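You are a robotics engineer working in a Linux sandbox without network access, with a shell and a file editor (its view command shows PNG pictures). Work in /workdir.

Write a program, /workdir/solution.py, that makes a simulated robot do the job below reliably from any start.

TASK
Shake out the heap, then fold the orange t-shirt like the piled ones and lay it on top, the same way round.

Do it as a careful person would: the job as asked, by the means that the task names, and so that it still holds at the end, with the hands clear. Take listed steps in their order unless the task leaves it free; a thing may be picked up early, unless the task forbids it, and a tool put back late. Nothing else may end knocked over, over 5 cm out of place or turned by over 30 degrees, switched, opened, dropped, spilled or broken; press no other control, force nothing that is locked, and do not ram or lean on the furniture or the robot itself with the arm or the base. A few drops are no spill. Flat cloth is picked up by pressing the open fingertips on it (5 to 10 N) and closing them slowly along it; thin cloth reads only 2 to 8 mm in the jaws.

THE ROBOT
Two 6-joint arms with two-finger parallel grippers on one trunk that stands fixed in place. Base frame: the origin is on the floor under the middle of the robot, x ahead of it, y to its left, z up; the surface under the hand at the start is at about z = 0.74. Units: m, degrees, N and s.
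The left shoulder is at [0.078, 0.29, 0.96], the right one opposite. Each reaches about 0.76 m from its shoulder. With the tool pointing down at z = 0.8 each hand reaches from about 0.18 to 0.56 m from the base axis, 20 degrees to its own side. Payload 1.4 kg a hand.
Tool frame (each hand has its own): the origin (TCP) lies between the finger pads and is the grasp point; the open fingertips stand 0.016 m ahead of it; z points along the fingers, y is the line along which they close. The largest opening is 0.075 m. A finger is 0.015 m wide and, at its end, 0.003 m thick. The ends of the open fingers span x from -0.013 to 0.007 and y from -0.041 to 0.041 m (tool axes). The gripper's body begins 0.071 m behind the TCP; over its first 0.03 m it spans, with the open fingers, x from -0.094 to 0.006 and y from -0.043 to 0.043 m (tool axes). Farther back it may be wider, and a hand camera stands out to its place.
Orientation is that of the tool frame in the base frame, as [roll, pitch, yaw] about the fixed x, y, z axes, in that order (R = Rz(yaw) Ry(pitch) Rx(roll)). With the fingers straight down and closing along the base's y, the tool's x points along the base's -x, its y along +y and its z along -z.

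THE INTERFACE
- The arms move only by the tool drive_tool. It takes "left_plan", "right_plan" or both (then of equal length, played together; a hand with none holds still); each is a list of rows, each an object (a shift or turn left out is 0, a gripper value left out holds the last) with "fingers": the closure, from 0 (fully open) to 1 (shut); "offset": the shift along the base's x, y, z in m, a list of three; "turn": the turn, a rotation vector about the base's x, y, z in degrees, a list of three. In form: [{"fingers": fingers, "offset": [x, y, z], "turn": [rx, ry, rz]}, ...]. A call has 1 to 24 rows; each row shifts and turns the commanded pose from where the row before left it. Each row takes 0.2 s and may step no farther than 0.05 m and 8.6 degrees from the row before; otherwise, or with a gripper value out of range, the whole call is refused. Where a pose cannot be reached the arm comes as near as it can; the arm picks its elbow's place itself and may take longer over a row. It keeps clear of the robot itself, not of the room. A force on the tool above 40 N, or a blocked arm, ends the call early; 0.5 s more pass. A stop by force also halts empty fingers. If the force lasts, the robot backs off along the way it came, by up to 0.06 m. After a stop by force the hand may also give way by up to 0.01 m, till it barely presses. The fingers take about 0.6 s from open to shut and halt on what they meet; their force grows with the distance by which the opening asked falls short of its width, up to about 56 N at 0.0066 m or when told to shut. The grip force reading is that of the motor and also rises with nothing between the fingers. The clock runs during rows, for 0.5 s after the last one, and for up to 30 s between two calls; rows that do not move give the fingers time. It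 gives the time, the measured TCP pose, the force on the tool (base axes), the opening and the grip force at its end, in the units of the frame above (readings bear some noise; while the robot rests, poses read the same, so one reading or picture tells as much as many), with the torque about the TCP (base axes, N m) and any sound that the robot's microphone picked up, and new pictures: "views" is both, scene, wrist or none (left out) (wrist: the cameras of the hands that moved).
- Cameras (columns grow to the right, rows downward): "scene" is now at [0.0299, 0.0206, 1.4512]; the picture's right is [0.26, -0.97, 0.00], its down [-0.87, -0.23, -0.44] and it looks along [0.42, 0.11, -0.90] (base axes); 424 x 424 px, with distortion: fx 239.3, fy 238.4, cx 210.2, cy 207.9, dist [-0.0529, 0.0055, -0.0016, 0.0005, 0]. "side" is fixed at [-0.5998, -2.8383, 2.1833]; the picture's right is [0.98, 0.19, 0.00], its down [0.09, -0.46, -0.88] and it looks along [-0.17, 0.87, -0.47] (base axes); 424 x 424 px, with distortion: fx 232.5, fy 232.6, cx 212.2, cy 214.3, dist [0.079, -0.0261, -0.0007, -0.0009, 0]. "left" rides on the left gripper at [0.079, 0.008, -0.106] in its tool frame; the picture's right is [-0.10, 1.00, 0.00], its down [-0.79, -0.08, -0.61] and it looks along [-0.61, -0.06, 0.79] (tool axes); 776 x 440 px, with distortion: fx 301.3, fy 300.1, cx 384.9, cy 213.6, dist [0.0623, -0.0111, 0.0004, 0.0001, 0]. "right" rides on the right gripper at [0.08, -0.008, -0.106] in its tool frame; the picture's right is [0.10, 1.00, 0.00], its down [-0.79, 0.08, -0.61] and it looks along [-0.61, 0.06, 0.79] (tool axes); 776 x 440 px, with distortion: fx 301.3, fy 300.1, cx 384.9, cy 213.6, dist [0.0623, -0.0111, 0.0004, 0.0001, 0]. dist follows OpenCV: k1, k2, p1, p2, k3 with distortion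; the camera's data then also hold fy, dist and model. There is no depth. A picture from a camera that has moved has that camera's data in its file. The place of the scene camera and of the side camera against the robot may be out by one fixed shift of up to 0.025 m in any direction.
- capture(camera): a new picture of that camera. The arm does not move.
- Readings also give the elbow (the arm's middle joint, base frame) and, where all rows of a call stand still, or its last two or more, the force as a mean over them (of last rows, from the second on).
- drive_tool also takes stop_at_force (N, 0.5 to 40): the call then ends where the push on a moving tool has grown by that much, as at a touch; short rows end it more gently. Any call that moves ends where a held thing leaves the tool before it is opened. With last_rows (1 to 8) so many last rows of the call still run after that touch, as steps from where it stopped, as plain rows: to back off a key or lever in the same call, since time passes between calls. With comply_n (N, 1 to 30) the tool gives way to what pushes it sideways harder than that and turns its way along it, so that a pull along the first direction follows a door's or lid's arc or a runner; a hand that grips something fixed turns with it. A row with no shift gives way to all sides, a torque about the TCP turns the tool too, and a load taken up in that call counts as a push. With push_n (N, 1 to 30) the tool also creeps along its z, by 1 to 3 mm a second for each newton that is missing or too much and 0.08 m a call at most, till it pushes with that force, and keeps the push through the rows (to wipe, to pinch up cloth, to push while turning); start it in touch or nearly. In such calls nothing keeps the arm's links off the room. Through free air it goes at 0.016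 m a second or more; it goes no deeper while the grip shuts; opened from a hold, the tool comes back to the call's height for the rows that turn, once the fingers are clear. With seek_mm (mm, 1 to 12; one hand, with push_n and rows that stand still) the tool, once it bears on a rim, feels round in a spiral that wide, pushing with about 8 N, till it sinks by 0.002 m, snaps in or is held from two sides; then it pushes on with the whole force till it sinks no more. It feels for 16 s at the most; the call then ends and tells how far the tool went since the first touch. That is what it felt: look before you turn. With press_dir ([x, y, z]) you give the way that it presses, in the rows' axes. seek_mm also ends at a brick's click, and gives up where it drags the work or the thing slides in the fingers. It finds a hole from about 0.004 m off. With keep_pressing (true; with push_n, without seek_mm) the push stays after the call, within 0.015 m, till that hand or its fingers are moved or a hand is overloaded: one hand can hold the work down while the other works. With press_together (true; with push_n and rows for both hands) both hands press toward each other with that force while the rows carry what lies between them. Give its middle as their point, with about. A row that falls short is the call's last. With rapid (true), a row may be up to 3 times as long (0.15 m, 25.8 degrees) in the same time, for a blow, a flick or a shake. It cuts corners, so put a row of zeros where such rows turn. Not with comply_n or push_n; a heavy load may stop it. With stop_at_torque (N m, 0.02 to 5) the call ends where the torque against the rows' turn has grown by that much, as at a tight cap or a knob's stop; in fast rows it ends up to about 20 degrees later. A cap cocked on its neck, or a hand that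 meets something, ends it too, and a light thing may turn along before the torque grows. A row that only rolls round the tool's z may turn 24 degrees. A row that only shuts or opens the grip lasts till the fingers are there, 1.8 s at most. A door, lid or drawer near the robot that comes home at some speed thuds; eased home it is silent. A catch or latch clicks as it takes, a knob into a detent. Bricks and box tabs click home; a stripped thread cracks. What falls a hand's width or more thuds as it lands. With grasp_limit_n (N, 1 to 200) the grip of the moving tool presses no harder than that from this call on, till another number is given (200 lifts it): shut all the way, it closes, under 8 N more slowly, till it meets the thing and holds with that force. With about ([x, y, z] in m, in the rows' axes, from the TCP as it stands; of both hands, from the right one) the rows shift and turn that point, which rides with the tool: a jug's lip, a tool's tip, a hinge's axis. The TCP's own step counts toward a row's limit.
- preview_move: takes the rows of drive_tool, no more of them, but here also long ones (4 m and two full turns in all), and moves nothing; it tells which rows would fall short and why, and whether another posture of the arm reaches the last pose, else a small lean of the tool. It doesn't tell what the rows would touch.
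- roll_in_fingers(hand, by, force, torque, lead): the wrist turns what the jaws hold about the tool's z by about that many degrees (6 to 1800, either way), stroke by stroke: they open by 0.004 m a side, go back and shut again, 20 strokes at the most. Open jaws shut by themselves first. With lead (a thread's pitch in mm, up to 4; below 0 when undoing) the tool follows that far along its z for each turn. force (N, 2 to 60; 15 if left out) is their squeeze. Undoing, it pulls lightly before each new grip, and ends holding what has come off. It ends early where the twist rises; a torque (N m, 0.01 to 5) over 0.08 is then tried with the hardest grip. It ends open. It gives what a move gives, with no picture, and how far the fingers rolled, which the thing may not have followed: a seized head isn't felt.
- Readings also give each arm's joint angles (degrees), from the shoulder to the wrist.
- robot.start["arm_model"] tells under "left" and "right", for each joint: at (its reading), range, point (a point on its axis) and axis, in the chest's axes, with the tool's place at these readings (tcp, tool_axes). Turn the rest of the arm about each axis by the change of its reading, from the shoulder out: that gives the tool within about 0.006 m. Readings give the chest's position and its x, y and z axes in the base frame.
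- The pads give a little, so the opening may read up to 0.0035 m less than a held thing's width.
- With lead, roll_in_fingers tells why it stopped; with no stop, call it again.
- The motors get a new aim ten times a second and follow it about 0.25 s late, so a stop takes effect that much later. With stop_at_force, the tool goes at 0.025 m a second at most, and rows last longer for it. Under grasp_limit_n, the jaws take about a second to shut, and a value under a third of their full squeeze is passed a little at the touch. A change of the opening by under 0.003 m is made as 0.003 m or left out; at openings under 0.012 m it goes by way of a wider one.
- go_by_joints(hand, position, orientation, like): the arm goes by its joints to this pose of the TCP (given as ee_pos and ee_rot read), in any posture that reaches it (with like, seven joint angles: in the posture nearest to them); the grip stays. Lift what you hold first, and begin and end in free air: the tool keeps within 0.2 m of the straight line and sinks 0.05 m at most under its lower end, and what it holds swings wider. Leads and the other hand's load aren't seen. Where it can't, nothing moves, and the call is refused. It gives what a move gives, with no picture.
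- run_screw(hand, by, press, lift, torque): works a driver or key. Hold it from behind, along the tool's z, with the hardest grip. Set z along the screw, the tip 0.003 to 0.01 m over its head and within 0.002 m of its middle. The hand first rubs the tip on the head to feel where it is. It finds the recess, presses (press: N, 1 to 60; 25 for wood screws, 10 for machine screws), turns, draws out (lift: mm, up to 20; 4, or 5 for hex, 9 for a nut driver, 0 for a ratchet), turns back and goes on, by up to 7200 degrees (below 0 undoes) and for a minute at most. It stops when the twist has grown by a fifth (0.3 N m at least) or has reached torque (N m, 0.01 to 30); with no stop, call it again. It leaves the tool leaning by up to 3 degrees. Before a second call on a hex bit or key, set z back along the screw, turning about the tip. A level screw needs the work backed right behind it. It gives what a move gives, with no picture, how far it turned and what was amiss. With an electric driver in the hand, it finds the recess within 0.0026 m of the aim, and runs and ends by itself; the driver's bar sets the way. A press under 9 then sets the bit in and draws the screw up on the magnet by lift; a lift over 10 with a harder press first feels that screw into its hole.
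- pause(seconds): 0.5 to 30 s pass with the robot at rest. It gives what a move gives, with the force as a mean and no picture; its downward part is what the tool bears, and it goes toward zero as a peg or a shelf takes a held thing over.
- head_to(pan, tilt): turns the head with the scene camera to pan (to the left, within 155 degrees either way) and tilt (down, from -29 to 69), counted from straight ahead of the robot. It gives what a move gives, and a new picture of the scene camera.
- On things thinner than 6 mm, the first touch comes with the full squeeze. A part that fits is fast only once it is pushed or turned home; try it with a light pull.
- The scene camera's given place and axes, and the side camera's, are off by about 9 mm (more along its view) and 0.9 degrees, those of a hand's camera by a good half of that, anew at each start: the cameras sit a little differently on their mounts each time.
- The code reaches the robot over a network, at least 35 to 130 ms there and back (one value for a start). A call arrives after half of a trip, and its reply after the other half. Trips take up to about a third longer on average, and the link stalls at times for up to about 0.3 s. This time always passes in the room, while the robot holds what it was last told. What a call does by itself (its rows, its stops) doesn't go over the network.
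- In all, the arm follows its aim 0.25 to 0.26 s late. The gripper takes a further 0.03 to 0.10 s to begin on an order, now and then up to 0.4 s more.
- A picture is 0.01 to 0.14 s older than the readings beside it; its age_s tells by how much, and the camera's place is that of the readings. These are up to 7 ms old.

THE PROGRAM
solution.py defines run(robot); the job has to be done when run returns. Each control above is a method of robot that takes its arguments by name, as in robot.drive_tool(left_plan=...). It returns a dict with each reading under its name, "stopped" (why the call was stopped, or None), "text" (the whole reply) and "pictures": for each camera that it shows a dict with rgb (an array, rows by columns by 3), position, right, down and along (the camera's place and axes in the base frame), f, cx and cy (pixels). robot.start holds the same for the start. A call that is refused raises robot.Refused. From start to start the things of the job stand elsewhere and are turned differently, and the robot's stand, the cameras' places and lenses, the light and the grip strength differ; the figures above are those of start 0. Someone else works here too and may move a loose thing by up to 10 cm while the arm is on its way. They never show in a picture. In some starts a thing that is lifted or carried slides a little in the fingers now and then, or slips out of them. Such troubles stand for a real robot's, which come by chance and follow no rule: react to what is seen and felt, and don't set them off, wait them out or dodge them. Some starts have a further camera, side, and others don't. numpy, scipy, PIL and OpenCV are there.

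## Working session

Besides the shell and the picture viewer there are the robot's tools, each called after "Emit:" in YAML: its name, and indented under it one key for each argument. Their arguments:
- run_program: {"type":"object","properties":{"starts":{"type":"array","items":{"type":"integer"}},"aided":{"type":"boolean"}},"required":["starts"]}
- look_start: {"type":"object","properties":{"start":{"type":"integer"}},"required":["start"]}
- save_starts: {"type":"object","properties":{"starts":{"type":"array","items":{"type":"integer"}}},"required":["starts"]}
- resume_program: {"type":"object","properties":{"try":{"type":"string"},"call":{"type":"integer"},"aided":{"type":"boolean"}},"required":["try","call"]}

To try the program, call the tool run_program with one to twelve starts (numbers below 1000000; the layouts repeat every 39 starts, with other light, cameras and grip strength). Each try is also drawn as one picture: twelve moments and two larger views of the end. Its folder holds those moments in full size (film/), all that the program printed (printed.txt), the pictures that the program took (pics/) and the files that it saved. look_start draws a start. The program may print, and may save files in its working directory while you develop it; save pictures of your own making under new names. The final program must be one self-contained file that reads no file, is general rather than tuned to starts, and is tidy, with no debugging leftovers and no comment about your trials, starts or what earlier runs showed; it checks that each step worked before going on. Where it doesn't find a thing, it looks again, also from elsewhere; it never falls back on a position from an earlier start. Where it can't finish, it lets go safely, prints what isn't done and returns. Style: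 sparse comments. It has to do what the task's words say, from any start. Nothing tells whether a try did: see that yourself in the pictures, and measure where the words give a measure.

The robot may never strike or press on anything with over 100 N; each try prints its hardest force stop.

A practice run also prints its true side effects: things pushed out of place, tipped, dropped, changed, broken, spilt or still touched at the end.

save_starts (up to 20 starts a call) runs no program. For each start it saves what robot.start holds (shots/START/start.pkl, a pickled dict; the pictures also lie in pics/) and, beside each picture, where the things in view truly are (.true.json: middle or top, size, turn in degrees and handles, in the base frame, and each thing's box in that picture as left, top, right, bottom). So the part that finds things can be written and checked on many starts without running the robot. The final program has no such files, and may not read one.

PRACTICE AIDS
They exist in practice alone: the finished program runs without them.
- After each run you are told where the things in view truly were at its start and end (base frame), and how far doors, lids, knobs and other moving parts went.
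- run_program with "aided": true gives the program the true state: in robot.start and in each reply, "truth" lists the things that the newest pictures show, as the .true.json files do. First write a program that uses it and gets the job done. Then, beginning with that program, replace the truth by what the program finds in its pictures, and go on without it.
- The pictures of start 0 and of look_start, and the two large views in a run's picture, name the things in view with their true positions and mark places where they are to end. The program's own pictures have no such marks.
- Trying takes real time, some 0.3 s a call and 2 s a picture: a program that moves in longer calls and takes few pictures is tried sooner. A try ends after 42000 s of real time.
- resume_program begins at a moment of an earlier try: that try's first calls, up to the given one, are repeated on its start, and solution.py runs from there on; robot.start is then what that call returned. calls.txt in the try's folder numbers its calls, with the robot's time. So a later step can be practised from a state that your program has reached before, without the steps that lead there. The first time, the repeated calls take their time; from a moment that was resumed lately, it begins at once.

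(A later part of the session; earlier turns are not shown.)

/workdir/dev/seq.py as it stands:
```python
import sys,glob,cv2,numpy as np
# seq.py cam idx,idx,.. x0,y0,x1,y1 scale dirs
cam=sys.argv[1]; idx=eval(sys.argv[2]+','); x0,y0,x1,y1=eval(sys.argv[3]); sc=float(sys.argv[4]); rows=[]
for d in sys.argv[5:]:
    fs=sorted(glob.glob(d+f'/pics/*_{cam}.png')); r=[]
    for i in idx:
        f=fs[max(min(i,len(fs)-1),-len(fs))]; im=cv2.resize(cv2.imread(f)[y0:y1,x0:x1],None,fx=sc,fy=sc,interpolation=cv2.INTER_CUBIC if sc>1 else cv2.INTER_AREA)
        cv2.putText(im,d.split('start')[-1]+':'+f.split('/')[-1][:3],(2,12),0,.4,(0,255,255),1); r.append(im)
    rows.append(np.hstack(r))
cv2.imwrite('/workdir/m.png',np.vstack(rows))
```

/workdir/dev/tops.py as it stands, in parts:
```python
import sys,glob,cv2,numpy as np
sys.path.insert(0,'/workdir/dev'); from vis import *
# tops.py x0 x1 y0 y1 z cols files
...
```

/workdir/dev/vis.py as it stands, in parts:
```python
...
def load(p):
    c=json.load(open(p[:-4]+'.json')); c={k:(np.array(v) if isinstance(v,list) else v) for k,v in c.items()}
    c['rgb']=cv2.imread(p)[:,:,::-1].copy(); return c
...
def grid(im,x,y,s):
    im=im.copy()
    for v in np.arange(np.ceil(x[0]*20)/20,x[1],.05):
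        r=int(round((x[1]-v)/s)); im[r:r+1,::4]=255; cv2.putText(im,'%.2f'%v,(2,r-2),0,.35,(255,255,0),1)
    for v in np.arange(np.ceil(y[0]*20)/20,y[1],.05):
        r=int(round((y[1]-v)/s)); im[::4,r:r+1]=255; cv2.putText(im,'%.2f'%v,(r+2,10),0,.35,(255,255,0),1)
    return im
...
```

Emit:
run_program:
  starts: [4,43,82,19,58,97]
  aided: true

```text
start 4: the program ran to its end; ended at 60 s after 24 calls; force stops 1, the hardest at 40 N; side effects: none; picture: runs/014_start4/film.png
truly, at the start (base frame, m): orange baby t-shirt middle [0.443, 0.145, 0.742], its own corners (two of the hem, then the upper outer ends) [[0.223, 0.199, 0.742], [0.327, -0.049, 0.744], [0.604, -0.015, 0.743], [0.444, 0.371, 0.743]], the middle of its top edge [0.592, 0.206, 0.742], 100% lying open; folded teal t-shirt middle [0.42, -0.256, 0.794], turned -77.0 degrees; folded blue t-shirt middle [0.424, -0.249, 0.774], turned -77.0 degrees; folded cream t-shirt middle [0.422, -0.252, 0.754], turned -78.0 degrees; clothes tray middle [0.421, -0.255, 0.746], turned -77.0 degrees
truly, at the end (base frame, m): orange baby t-shirt middle [0.416, -0.251, 0.818], its own corners (two of the hem, then the upper outer ends) [[0.464, -0.224, 0.807], [0.482, -0.247, 0.806], [0.442, -0.21, 0.805], [0.449, -0.274, 0.813]], the middle of its top edge [0.506, -0.224, 0.804], 28% lying open; folded teal t-shirt middle [0.42, -0.256, 0.794], turned -77.0 degrees
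turn ['stops so far: 1, the hardest at 40 N', 'stopped in row 9 (left hand): the force on the tool passed its limit at 40 N (the readings are from after the stop); the commanded pose is now the measured one']
turn stopped in row 9 (left hand): the force on the tool passed its limit at 40 N (the readings are from after the stop); the commanded pose is now the mea
lay ["right hand out of reach, approached as far as the arm can: row 13 (row 13: the arm would meet the robot's body; short by 0.019 m and 2.0 degrees)", 'stops so far: 1, the hardest at 40 N']

start 43: the program ran to its end; ended at 60 s after 24 calls; force stops 0; side effects: none; picture: runs/014_start43/film.png
truly, at the start (base frame, m): orange baby t-shirt middle [0.443, 0.144, 0.742], its own corners (two of the hem, then the upper outer ends) [[0.224, 0.199, 0.742], [0.327, -0.049, 0.744], [0.604, -0.015, 0.743], [0.444, 0.371, 0.743]], the middle of its top edge [0.592, 0.206, 0.742], 100% lying open; folded teal t-shirt middle [0.42, -0.256, 0.794], turned -77.0 degrees; folded blue t-shirt middle [0.424, -0.249, 0.774], turned -77.0 degrees; folded cream t-shirt middle [0.422, -0.252, 0.754], turned -78.0 degrees; clothes tray middle [0.421, -0.255, 0.746], turned -77.0 degrees
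truly, at the end (base frame, m): orange baby t-shirt middle [0.421, -0.252, 0.822], its own corners (two of the hem, then the upper outer ends) [[0.481, -0.234, 0.814], [0.454, -0.22, 0.806], [0.453, -0.233, 0.805], [0.439, -0.261, 0.826]], the middle of its top edge [0.508, -0.234, 0.808], 27% lying open; folded teal t-shirt middle [0.42, -0.256, 0.794], turned -77.0 degrees
lay ["right hand out of reach, approached as far as the arm can: row 11 (row 11: the arm would meet the robot's body; short by 0.017 m and 2.0 degrees)"]

start 82: the program ran to its end; ended at 61 s after 24 calls; force stops 0; side effects: none; picture: runs/014_start82/film.png
truly, at the start (base frame, m): orange baby t-shirt middle [0.443, 0.145, 0.742], its own corners (two of the hem, then the upper outer ends) [[0.223, 0.199, 0.742], [0.327, -0.049, 0.744], [0.604, -0.015, 0.743], [0.444, 0.371, 0.743]], the middle of its top edge [0.592, 0.206, 0.742], 100% lying open; folded teal t-shirt middle [0.42, -0.256, 0.794], turned -77.0 degrees; folded blue t-shirt middle [0.424, -0.249, 0.774], turned -77.0 degrees; folded cream t-shirt middle [0.422, -0.252, 0.754], turned -78.0 degrees; clothes tray middle [0.421, -0.255, 0.746], turned -77.0 degrees; pizza box right side middle [0.434, 0.202, 0.571], turned to 0.0 degrees (shut 90.0, open 0.0)
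truly, at the end (base frame, m): orange baby t-shirt middle [0.419, -0.244, 0.823], its own corners (two of the hem, then the upper outer ends) [[0.477, -0.19, 0.806], [0.457, -0.223, 0.806], [0.443, -0.231, 0.805], [0.457, -0.238, 0.823]], the middle of its top edge [0.508, -0.233, 0.809], 28% lying open; pizza box right side middle [0.434, 0.202, 0.571], turned to 0.0 degrees (shut 90.0, open 0.0); folded teal t-shirt middle [0.42, -0.256, 0.794], turned -77.0 degrees
truly, parts that move: pizza box right side turns from 90 (shut) to 0 (open) degrees: 0 at the start, 0 to 0 on the way, 0 at the end
lay ["right hand out of reach, approached as far as the arm can: row 11 (row 11: the arm would meet the robot's body; short by 0.016 m and 2.0 degrees)"]

start 19: the program ran to its end; ended at 59 s after 24 calls; force stops 0; side effects: none; picture: runs/014_start19/film.png
truly, at the start (base frame, m): orange baby t-shirt middle [0.42, 0.123, 0.742], its own corners (two of the hem, then the upper outer ends) [[0.221, 0.229, 0.742], [0.26, -0.037, 0.744], [0.538, -0.071, 0.743], [0.477, 0.342, 0.743]], the middle of its top edge [0.58, 0.146, 0.742], 100% lying open; folded teal t-shirt middle [0.409, -0.33, 0.794], turned -102.0 degrees; folded blue t-shirt middle [0.412, -0.337, 0.774], turned -101.0 degrees; folded cream t-shirt middle [0.409, -0.34, 0.754], turned -102.0 degrees; clothes tray middle [0.41, -0.329, 0.746], turned -102.0 degrees
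truly, at the end (base frame, m): orange baby t-shirt middle [0.386, -0.333, 0.817], its own corners (two of the hem, then the upper outer ends) [[0.384, -0.338, 0.814], [0.345, -0.265, 0.806], [0.439, -0.28, 0.805], [0.431, -0.351, 0.813]], the middle of its top edge [0.493, -0.348, 0.806], 31% lying open; folded teal t-shirt middle [0.409, -0.33, 0.794], turned -102.0 degrees; folded blue t-shirt middle [0.412, -0.337, 0.774], turned -101.0 degrees; folded cream t-shirt middle [0.409, -0.34, 0.754], turned -102.0 degrees; clothes tray middle [0.41, -0.329, 0.746], turned -102.0 degrees
lay ["right hand out of reach, approached as far as the arm can: row 11 (row 11: the arm would meet the robot's body; short by 0.015 m and 2.0 degrees)"]

start 58: the program ran to its end; ended at 57 s after 24 calls; force stops 0; side effects: none; picture: runs/014_start58/film.png
truly, at the start (base frame, m): orange baby t-shirt middle [0.42, 0.123, 0.742], its own corners (two of the hem, then the upper outer ends) [[0.221, 0.229, 0.742], [0.26, -0.037, 0.744], [0.538, -0.071, 0.743], [0.477, 0.342, 0.743]], the middle of its top edge [0.58, 0.146, 0.742], 100% lying open; folded teal t-shirt middle [0.409, -0.33, 0.794], turned -102.0 degrees; folded blue t-shirt middle [0.412, -0.337, 0.774], turned -101.0 degrees; folded cream t-shirt middle [0.409, -0.34, 0.754], turned -102.0 degrees; clothes tray middle [0.41, -0.329, 0.746], turned -102.0 degrees
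truly, at the end (base frame, m): orange baby t-shirt middle [0.393, -0.327, 0.821], its own corners (two of the hem, then the upper outer ends) [[0.369, -0.353, 0.826], [0.364, -0.278, 0.805], [0.45, -0.289, 0.805], [0.383, -0.344, 0.818]], the middle of its top edge [0.499, -0.347, 0.806], 28% lying open; folded teal t-shirt middle [0.409, -0.33, 0.794], turned -102.0 degrees; folded blue t-shirt middle [0.412, -0.337, 0.774], turned -101.0 degrees; folded cream t-shirt middle [0.409, -0.34, 0.754], turned -102.0 degrees; clothes tray middle [0.41, -0.329, 0.746], turned -102.0 degrees
lay ["right hand out of reach, approached as far as the arm can: row 11 (row 11: the arm would meet the robot's body; short by 0.015 m and 2.0 degrees)"]

start 97: the program ran to its end; ended at 58 s after 24 calls; force stops 0; side effects: none; picture: runs/014_start97/film.png
truly, at the start (base frame, m): orange baby t-shirt middle [0.42, 0.123, 0.742], its own corners (two of the hem, then the upper outer ends) [[0.221, 0.229, 0.742], [0.26, -0.037, 0.744], [0.538, -0.071, 0.743], [0.477, 0.342, 0.743]], the middle of its top edge [0.58, 0.146, 0.742], 100% lying open; folded teal t-shirt middle [0.409, -0.33, 0.794], turned -102.0 degrees; folded blue t-shirt middle [0.412, -0.337, 0.774], turned -101.0 degrees; folded cream t-shirt middle [0.409, -0.34, 0.754], turned -102.0 degrees; clothes tray middle [0.41, -0.329, 0.746], turned -102.0 degrees
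truly, at the end (base frame, m): orange baby t-shirt middle [0.382, -0.324, 0.817], its own corners (two of the hem, then the upper outer ends) [[0.34, -0.315, 0.81], [0.32, -0.296, 0.75], [0.442, -0.285, 0.805], [0.406, -0.332, 0.83]], the middle of its top edge [0.495, -0.337, 0.81], 29% lying open; folded teal t-shirt middle [0.409, -0.33, 0.794], turned -102.0 degrees; folded blue t-shirt middle [0.412, -0.337, 0.774], turned -101.0 degrees; folded cream t-shirt middle [0.409, -0.34, 0.754], turned -102.0 degrees; clothes tray middle [0.41, -0.329, 0.746], turned -102.0 degrees
lay ["right hand out of reach, approached as far as the arm can: row 11 (row 11: the arm would meet the robot's body; short by 0.017 m and 2.0 degrees)"]
```

```bash
cd /workdir; python3 dev/seq.py scene -9,-8,-7,-5,-3,-2,-1 90,70,340,270 1 runs/014_start{4,43,82,19,58,97}
```

```text
(no output)
```

View /workdir/m.png

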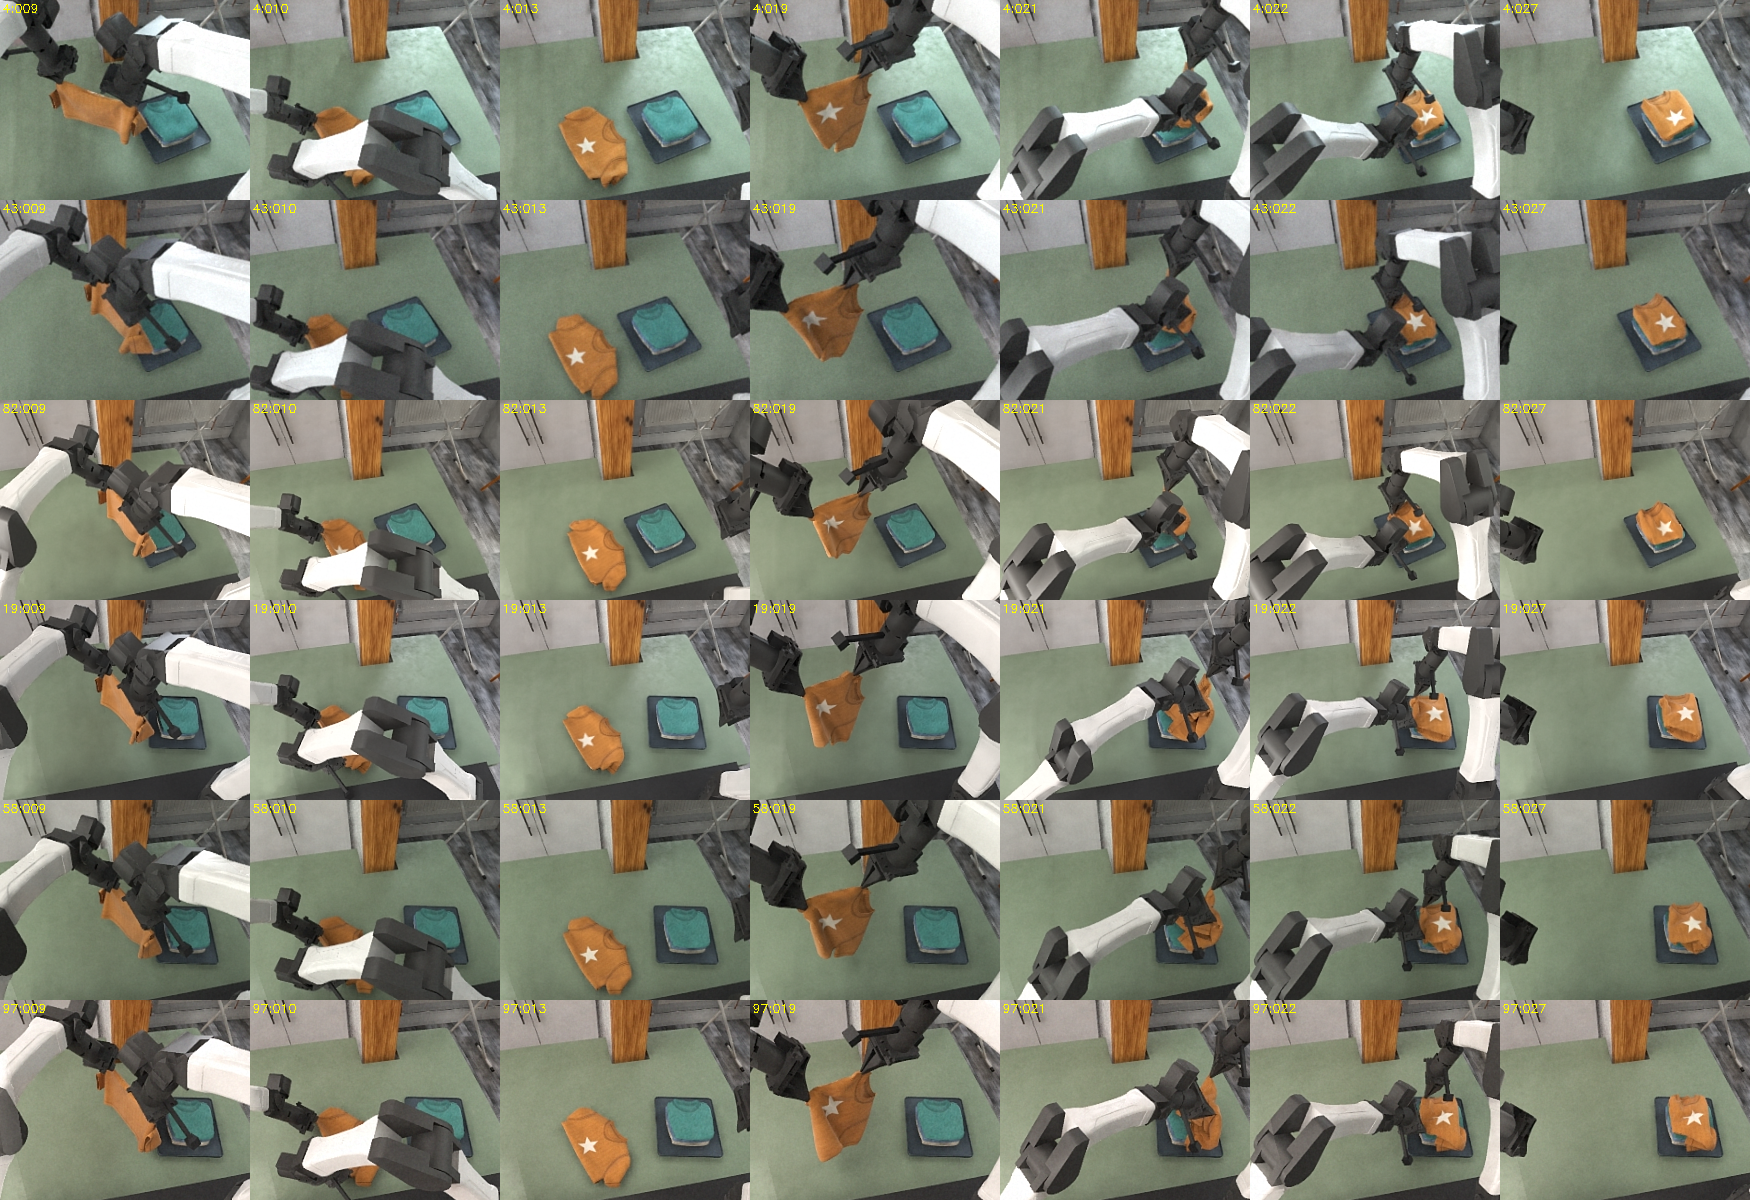

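```bash
cd /workdir; grep -B8 -A3 '^turn.*force' runs/014_start4/log.txt | cut -c1-200; for s in 43 19; do grep -A2 -E '^(close|lift)' runs/014_start$s/log.txt | cut -c1-150| grep -v '^--';  grep -A3 '^park' runs/014_start$s/log.txt | tail -1; done
```

```text
     l [0.389 0.247 0.954] z [ 0.09 -0.24 -0.97] err [-1. -1. -6.] [ 0.  1. -0.] F [-0.1, -0.2, -3.2] gap 0.0026 54.8
     r [0.475 0.035 0.95 ] z [ 0.13  0.42 -0.9 ] err [ -3.   1. -10.] [-0.  2.  1.] F [6.6, 4.3, 1.3] gap 0.0029 54.9
   truth {'centre': [0.434, 0.142, 0.882], 'top_z': 0.963, 'own_corners': [[0.357, 0.253, 0.801], [0.462, 0.022, 0.801], [0.467, 0.003, 0.844], [0.352, 0.273, 0.84]], 'lies_open': 0.18, 'neck': [0.444
shake    t=15.5 real=188 clear 0.114 
     l [0.391 0.249 0.955] z [ 0.1  -0.24 -0.97] err [2. 1. 0.] [-0. -0. -0.] F [1.02, -0.83, 0.93] gap 0.0026 55.3
     r [0.475 0.037 0.951] z [ 0.12  0.48 -0.87] err [-3.  3. -4.] [-1.  1.  1.] F [5.56, 4.19, 1.75] gap 0.0029 54.7
   truth {'centre': [0.435, 0.145, 0.883], 'top_z': 0.965, 'own_corners': [[0.366, 0.26, 0.802], [0.448, 0.027, 0.803], [0.47, 0.0, 0.843], [0.357, 0.276, 0.841]], 'lies_open': 0.18, 'neck': [0.444, 0
['stops so far: 1, the hardest at 40 N', 'stopped in row 9 (left hand): the force on the tool passed its limit at 40 N (the readings are from after the stop); the commanded pose is now the measured on
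turn     t=18.4 real=256 clear 0.070 stopped in row 9 (left hand): the force on the tool passed its limit at 40 N (the readings are from after the stop); the commanded pose is now the measured one
     l [0.496 0.083 0.957] z [ 0.05 -0.34 -0.94] err [-51. 151.   2.] [15. 21. 19.] F [6.4, -1.9, 2.7] gap 0.0026 54.7
     r [ 0.372 -0.101  0.955] z [ 0.26  0.25 -0.93] err [43. 46. -0.] [ 4.  3. 37.] F [-4.1, -1.1, -1.9] gap 0.0029 55.0
   truth {'centre': [0.432, -0.008, 0.885], 'top_z': 0.971, 'own_corners': [[0.484, 0.113, 0.8], [0.333, -0.085, 0.812], [0.338, -0.115, 0.849], [0.497, 0.129, 0.838]], 'lies_open': 0.2, 'neck': [0.44
close    t=10.8 real=113 clear 0.078 
     l [0.395 0.236 0.743] z [ 0.1  -0.23 -0.97] err [12. -0. 12.] [ 0. -2.  0.] F [-0.2, 0.3, 6.5] gap 0.0038 8.3
     r [0.47  0.044 0.744] z [-0.14  0.3  -0.94] err [ 8.  7. 28.] [ 2. -2. -0.] F [-3.1, -2.2, 7.0] gap 0.0029 55.1
lift     t=13.1 real=152 clear 0.071 
     l [0.392 0.237 0.954] z [ 0.09 -0.24 -0.97] err [-2. -1. -6.] [0. 1. 0.] F [-1.0, -0.1, -2.2] gap 0.0038 7.6
     r [0.473 0.041 0.948] z [ 0.13  0.41 -0.9 ] err [ -2.  -1. -12.] [-0.  2.  0.] F [-3.2, -1.9, -2.5] gap 0.0029 54.8
close    t=38.5 real=349 clear 0.060 
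     l [0.44  0.11  0.748] z [ 0.21 -0.52 -0.82] err [21. -7. 26.] [-2. -5. -0.] F [-2.1, 0.1, 8.1] gap 0.0045 55.3
     r [ 0.475 -0.016  0.747] z [-0.19  0.39 -0.9 ] err [ 5.  9. 34.] [4. 1. 0.] F [-1.8, -1.8, 8.7] gap 0.0051 12.7
lift     t=41.7 real=383 clear 0.048 
     l [0.347 0.077 1.07 ] z [ 0.11 -0.63 -0.76] err [6. 3. 0.] [ 1. -1.  0.] F [-3.3, 1.2, -4.6] gap 0.0043 55.6
     r [ 0.388 -0.05   1.066] z [ 0.19  0.35 -0.92] err [ 1. -1. -4.] [-0.  1.  0.] F [1.7, 0.8, 0.0] gap 0.005 10.9
   truth {'centre': [0.385, 0.026, 0.749], 'top_z': 0.773, 'own_corners': [[0.517, 0.039, 0.742], [0.298, -0.046, 0.742], [0.264, -0.027, 0.741], [0.519, 0.072, 0.741]], 'lies_open': 0.53, 'neck': [0.416, -0.062, 0.743]}
close    t=9.7 real=124 clear 0.099 
     l [0.396 0.229 0.744] z [ 0.05 -0.25 -0.97] err [14. -3. 12.] [-1. -3.  0.] F [-1.2, 0.4, 8.1] gap 0.0049 6.0
     r [0.428 0.01  0.743] z [-0.05  0.33 -0.94] err [14. 10. 23.] [ 2. -3.  0.] F [-4.6, -2.6, 7.1] gap 0.0032 50.0
lift     t=12.2 real=160 clear 0.091 
     l [0.392 0.233 0.956] z [ 0.02 -0.25 -0.97] err [-2. -3. -4.] [ 0.  1. -0.] F [2.0, -1.7, -1.3] gap 0.0047 5.7
     r [0.425 0.008 0.956] z [-0.07  0.41 -0.91] err [-2.  1. -4.] [-1.  0.  0.] F [3.5, 2.6, 0.9] gap 0.0032 50.1
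close    t=37.0 real=343 clear 0.060 
     l [0.453 0.11  0.748] z [ 0.22 -0.52 -0.82] err [23. -8. 27.] [-1. -5. -0.] F [-1.6, 1.0, 7.3] gap 0.0055 9.7
     r [ 0.487 -0.014  0.74 ] z [-0.18  0.39 -0.9 ] err [ 6. 10. 27.] [4. 0. 0.] F [2.8, -0.1, 7.0] gap 0.0036 6.1
lift     t=40.4 real=369 clear 0.048 
     l [0.356 0.078 1.072] z [ 0.12 -0.64 -0.76] err [3. 3. 2.] [ 1. -1.  0.] F [-2.8, 0.2, -2.0] gap 0.0053 8.0
     r [ 0.401 -0.049  1.062] z [ 0.19  0.35 -0.92] err [ 2. -1. -8.] [-0.  1.  1.] F [-1.1, -1.5, -2.0] gap 0.0023 50.0
   truth {'centre': [0.393, 0.018, 0.75], 'top_z': 0.773, 'own_corners': [[0.529, 0.026, 0.742], [0.289, -0.066, 0.741], [0.244, -0.04, 0.741], [0.524, 0.081, 0.741]], 'lies_open': 0.5, 'neck': [0.428, -0.061, 0.742]}
```

```bash
cd /workdir; python3 - <<'E'
import sys,glob,cv2,numpy as np
sys.path.insert(0,'dev'); from vis import *
rows=[]
for s,(x,y) in ((4,(.42,-.256)),(43,(.42,-.256)),(82,(.42,-.256)),(19,(.41,-.33))):
    d=f'runs/014_start{s}/pics/'; sc=sorted(glob.glob(d+'*_scene.png')); r=sorted(glob.glob(d+'*_right.png')); l=sorted(glob.glob(d+'*_left.png'))
    X=(x-.15,x+.18);Y=(y-.16,y+.17); k=.001
    X2=(.2,.6);Y2=(-.15,.18)
    a=[grid(top(load(sc[-7]),.748,X2,Y2,k),X2,Y2,k),grid(top(load(sc[-1]),.825,X,Y,k),X,Y,k)]
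    a=[cv2.resize(i,(i.shape[1]*330//i.shape[0],330)) for i in a]+[cv2.resize(load(r[-1])['rgb'][:300,200:600],(440,330)),cv2.resize(load(l[-1])['rgb'][130:330,50:350],(495,330))]
    rows.append(np.hstack(a))
cv2.imwrite('m.png',np.vstack(rows)[:,:,::-1])
E
python3 - <<'E'
import sys,glob,cv2,numpy as np
sys.path.insert(0,'/workdir/dev'); from vis import *
ims=[]
for n in range(20):
    c=load(f'/workdir/shots/{n}/pics/000_scene.png'); X=(.1,1.15);Y=(-.7,.6)
    i=top(c,.74,X,Y,.004).copy()
    for v in (.2,.4,.6,.8,1): i[int((X[1]-v)/.004),::3]=255
    i[::3,int(.6/.004)]=255; cv2.putText(i,str(n),(2,12),0,.5,(255,255,0),1); ims.append(i)
cv2.imwrite('/workdir/m1.png',np.vstack([np.hstack(ims[i:i+5]) for i in range(0,20,5)])[:,:,::-1])
E
```

```text
Traceback (most recent call last):
  File "<stdin>", line 11, in <module>
ValueError: all the input array dimensions except for the concatenation axis must match exactly, but along dimension 1, the array at index 0 has size 1538 and the array at index 3 has size 1537
```

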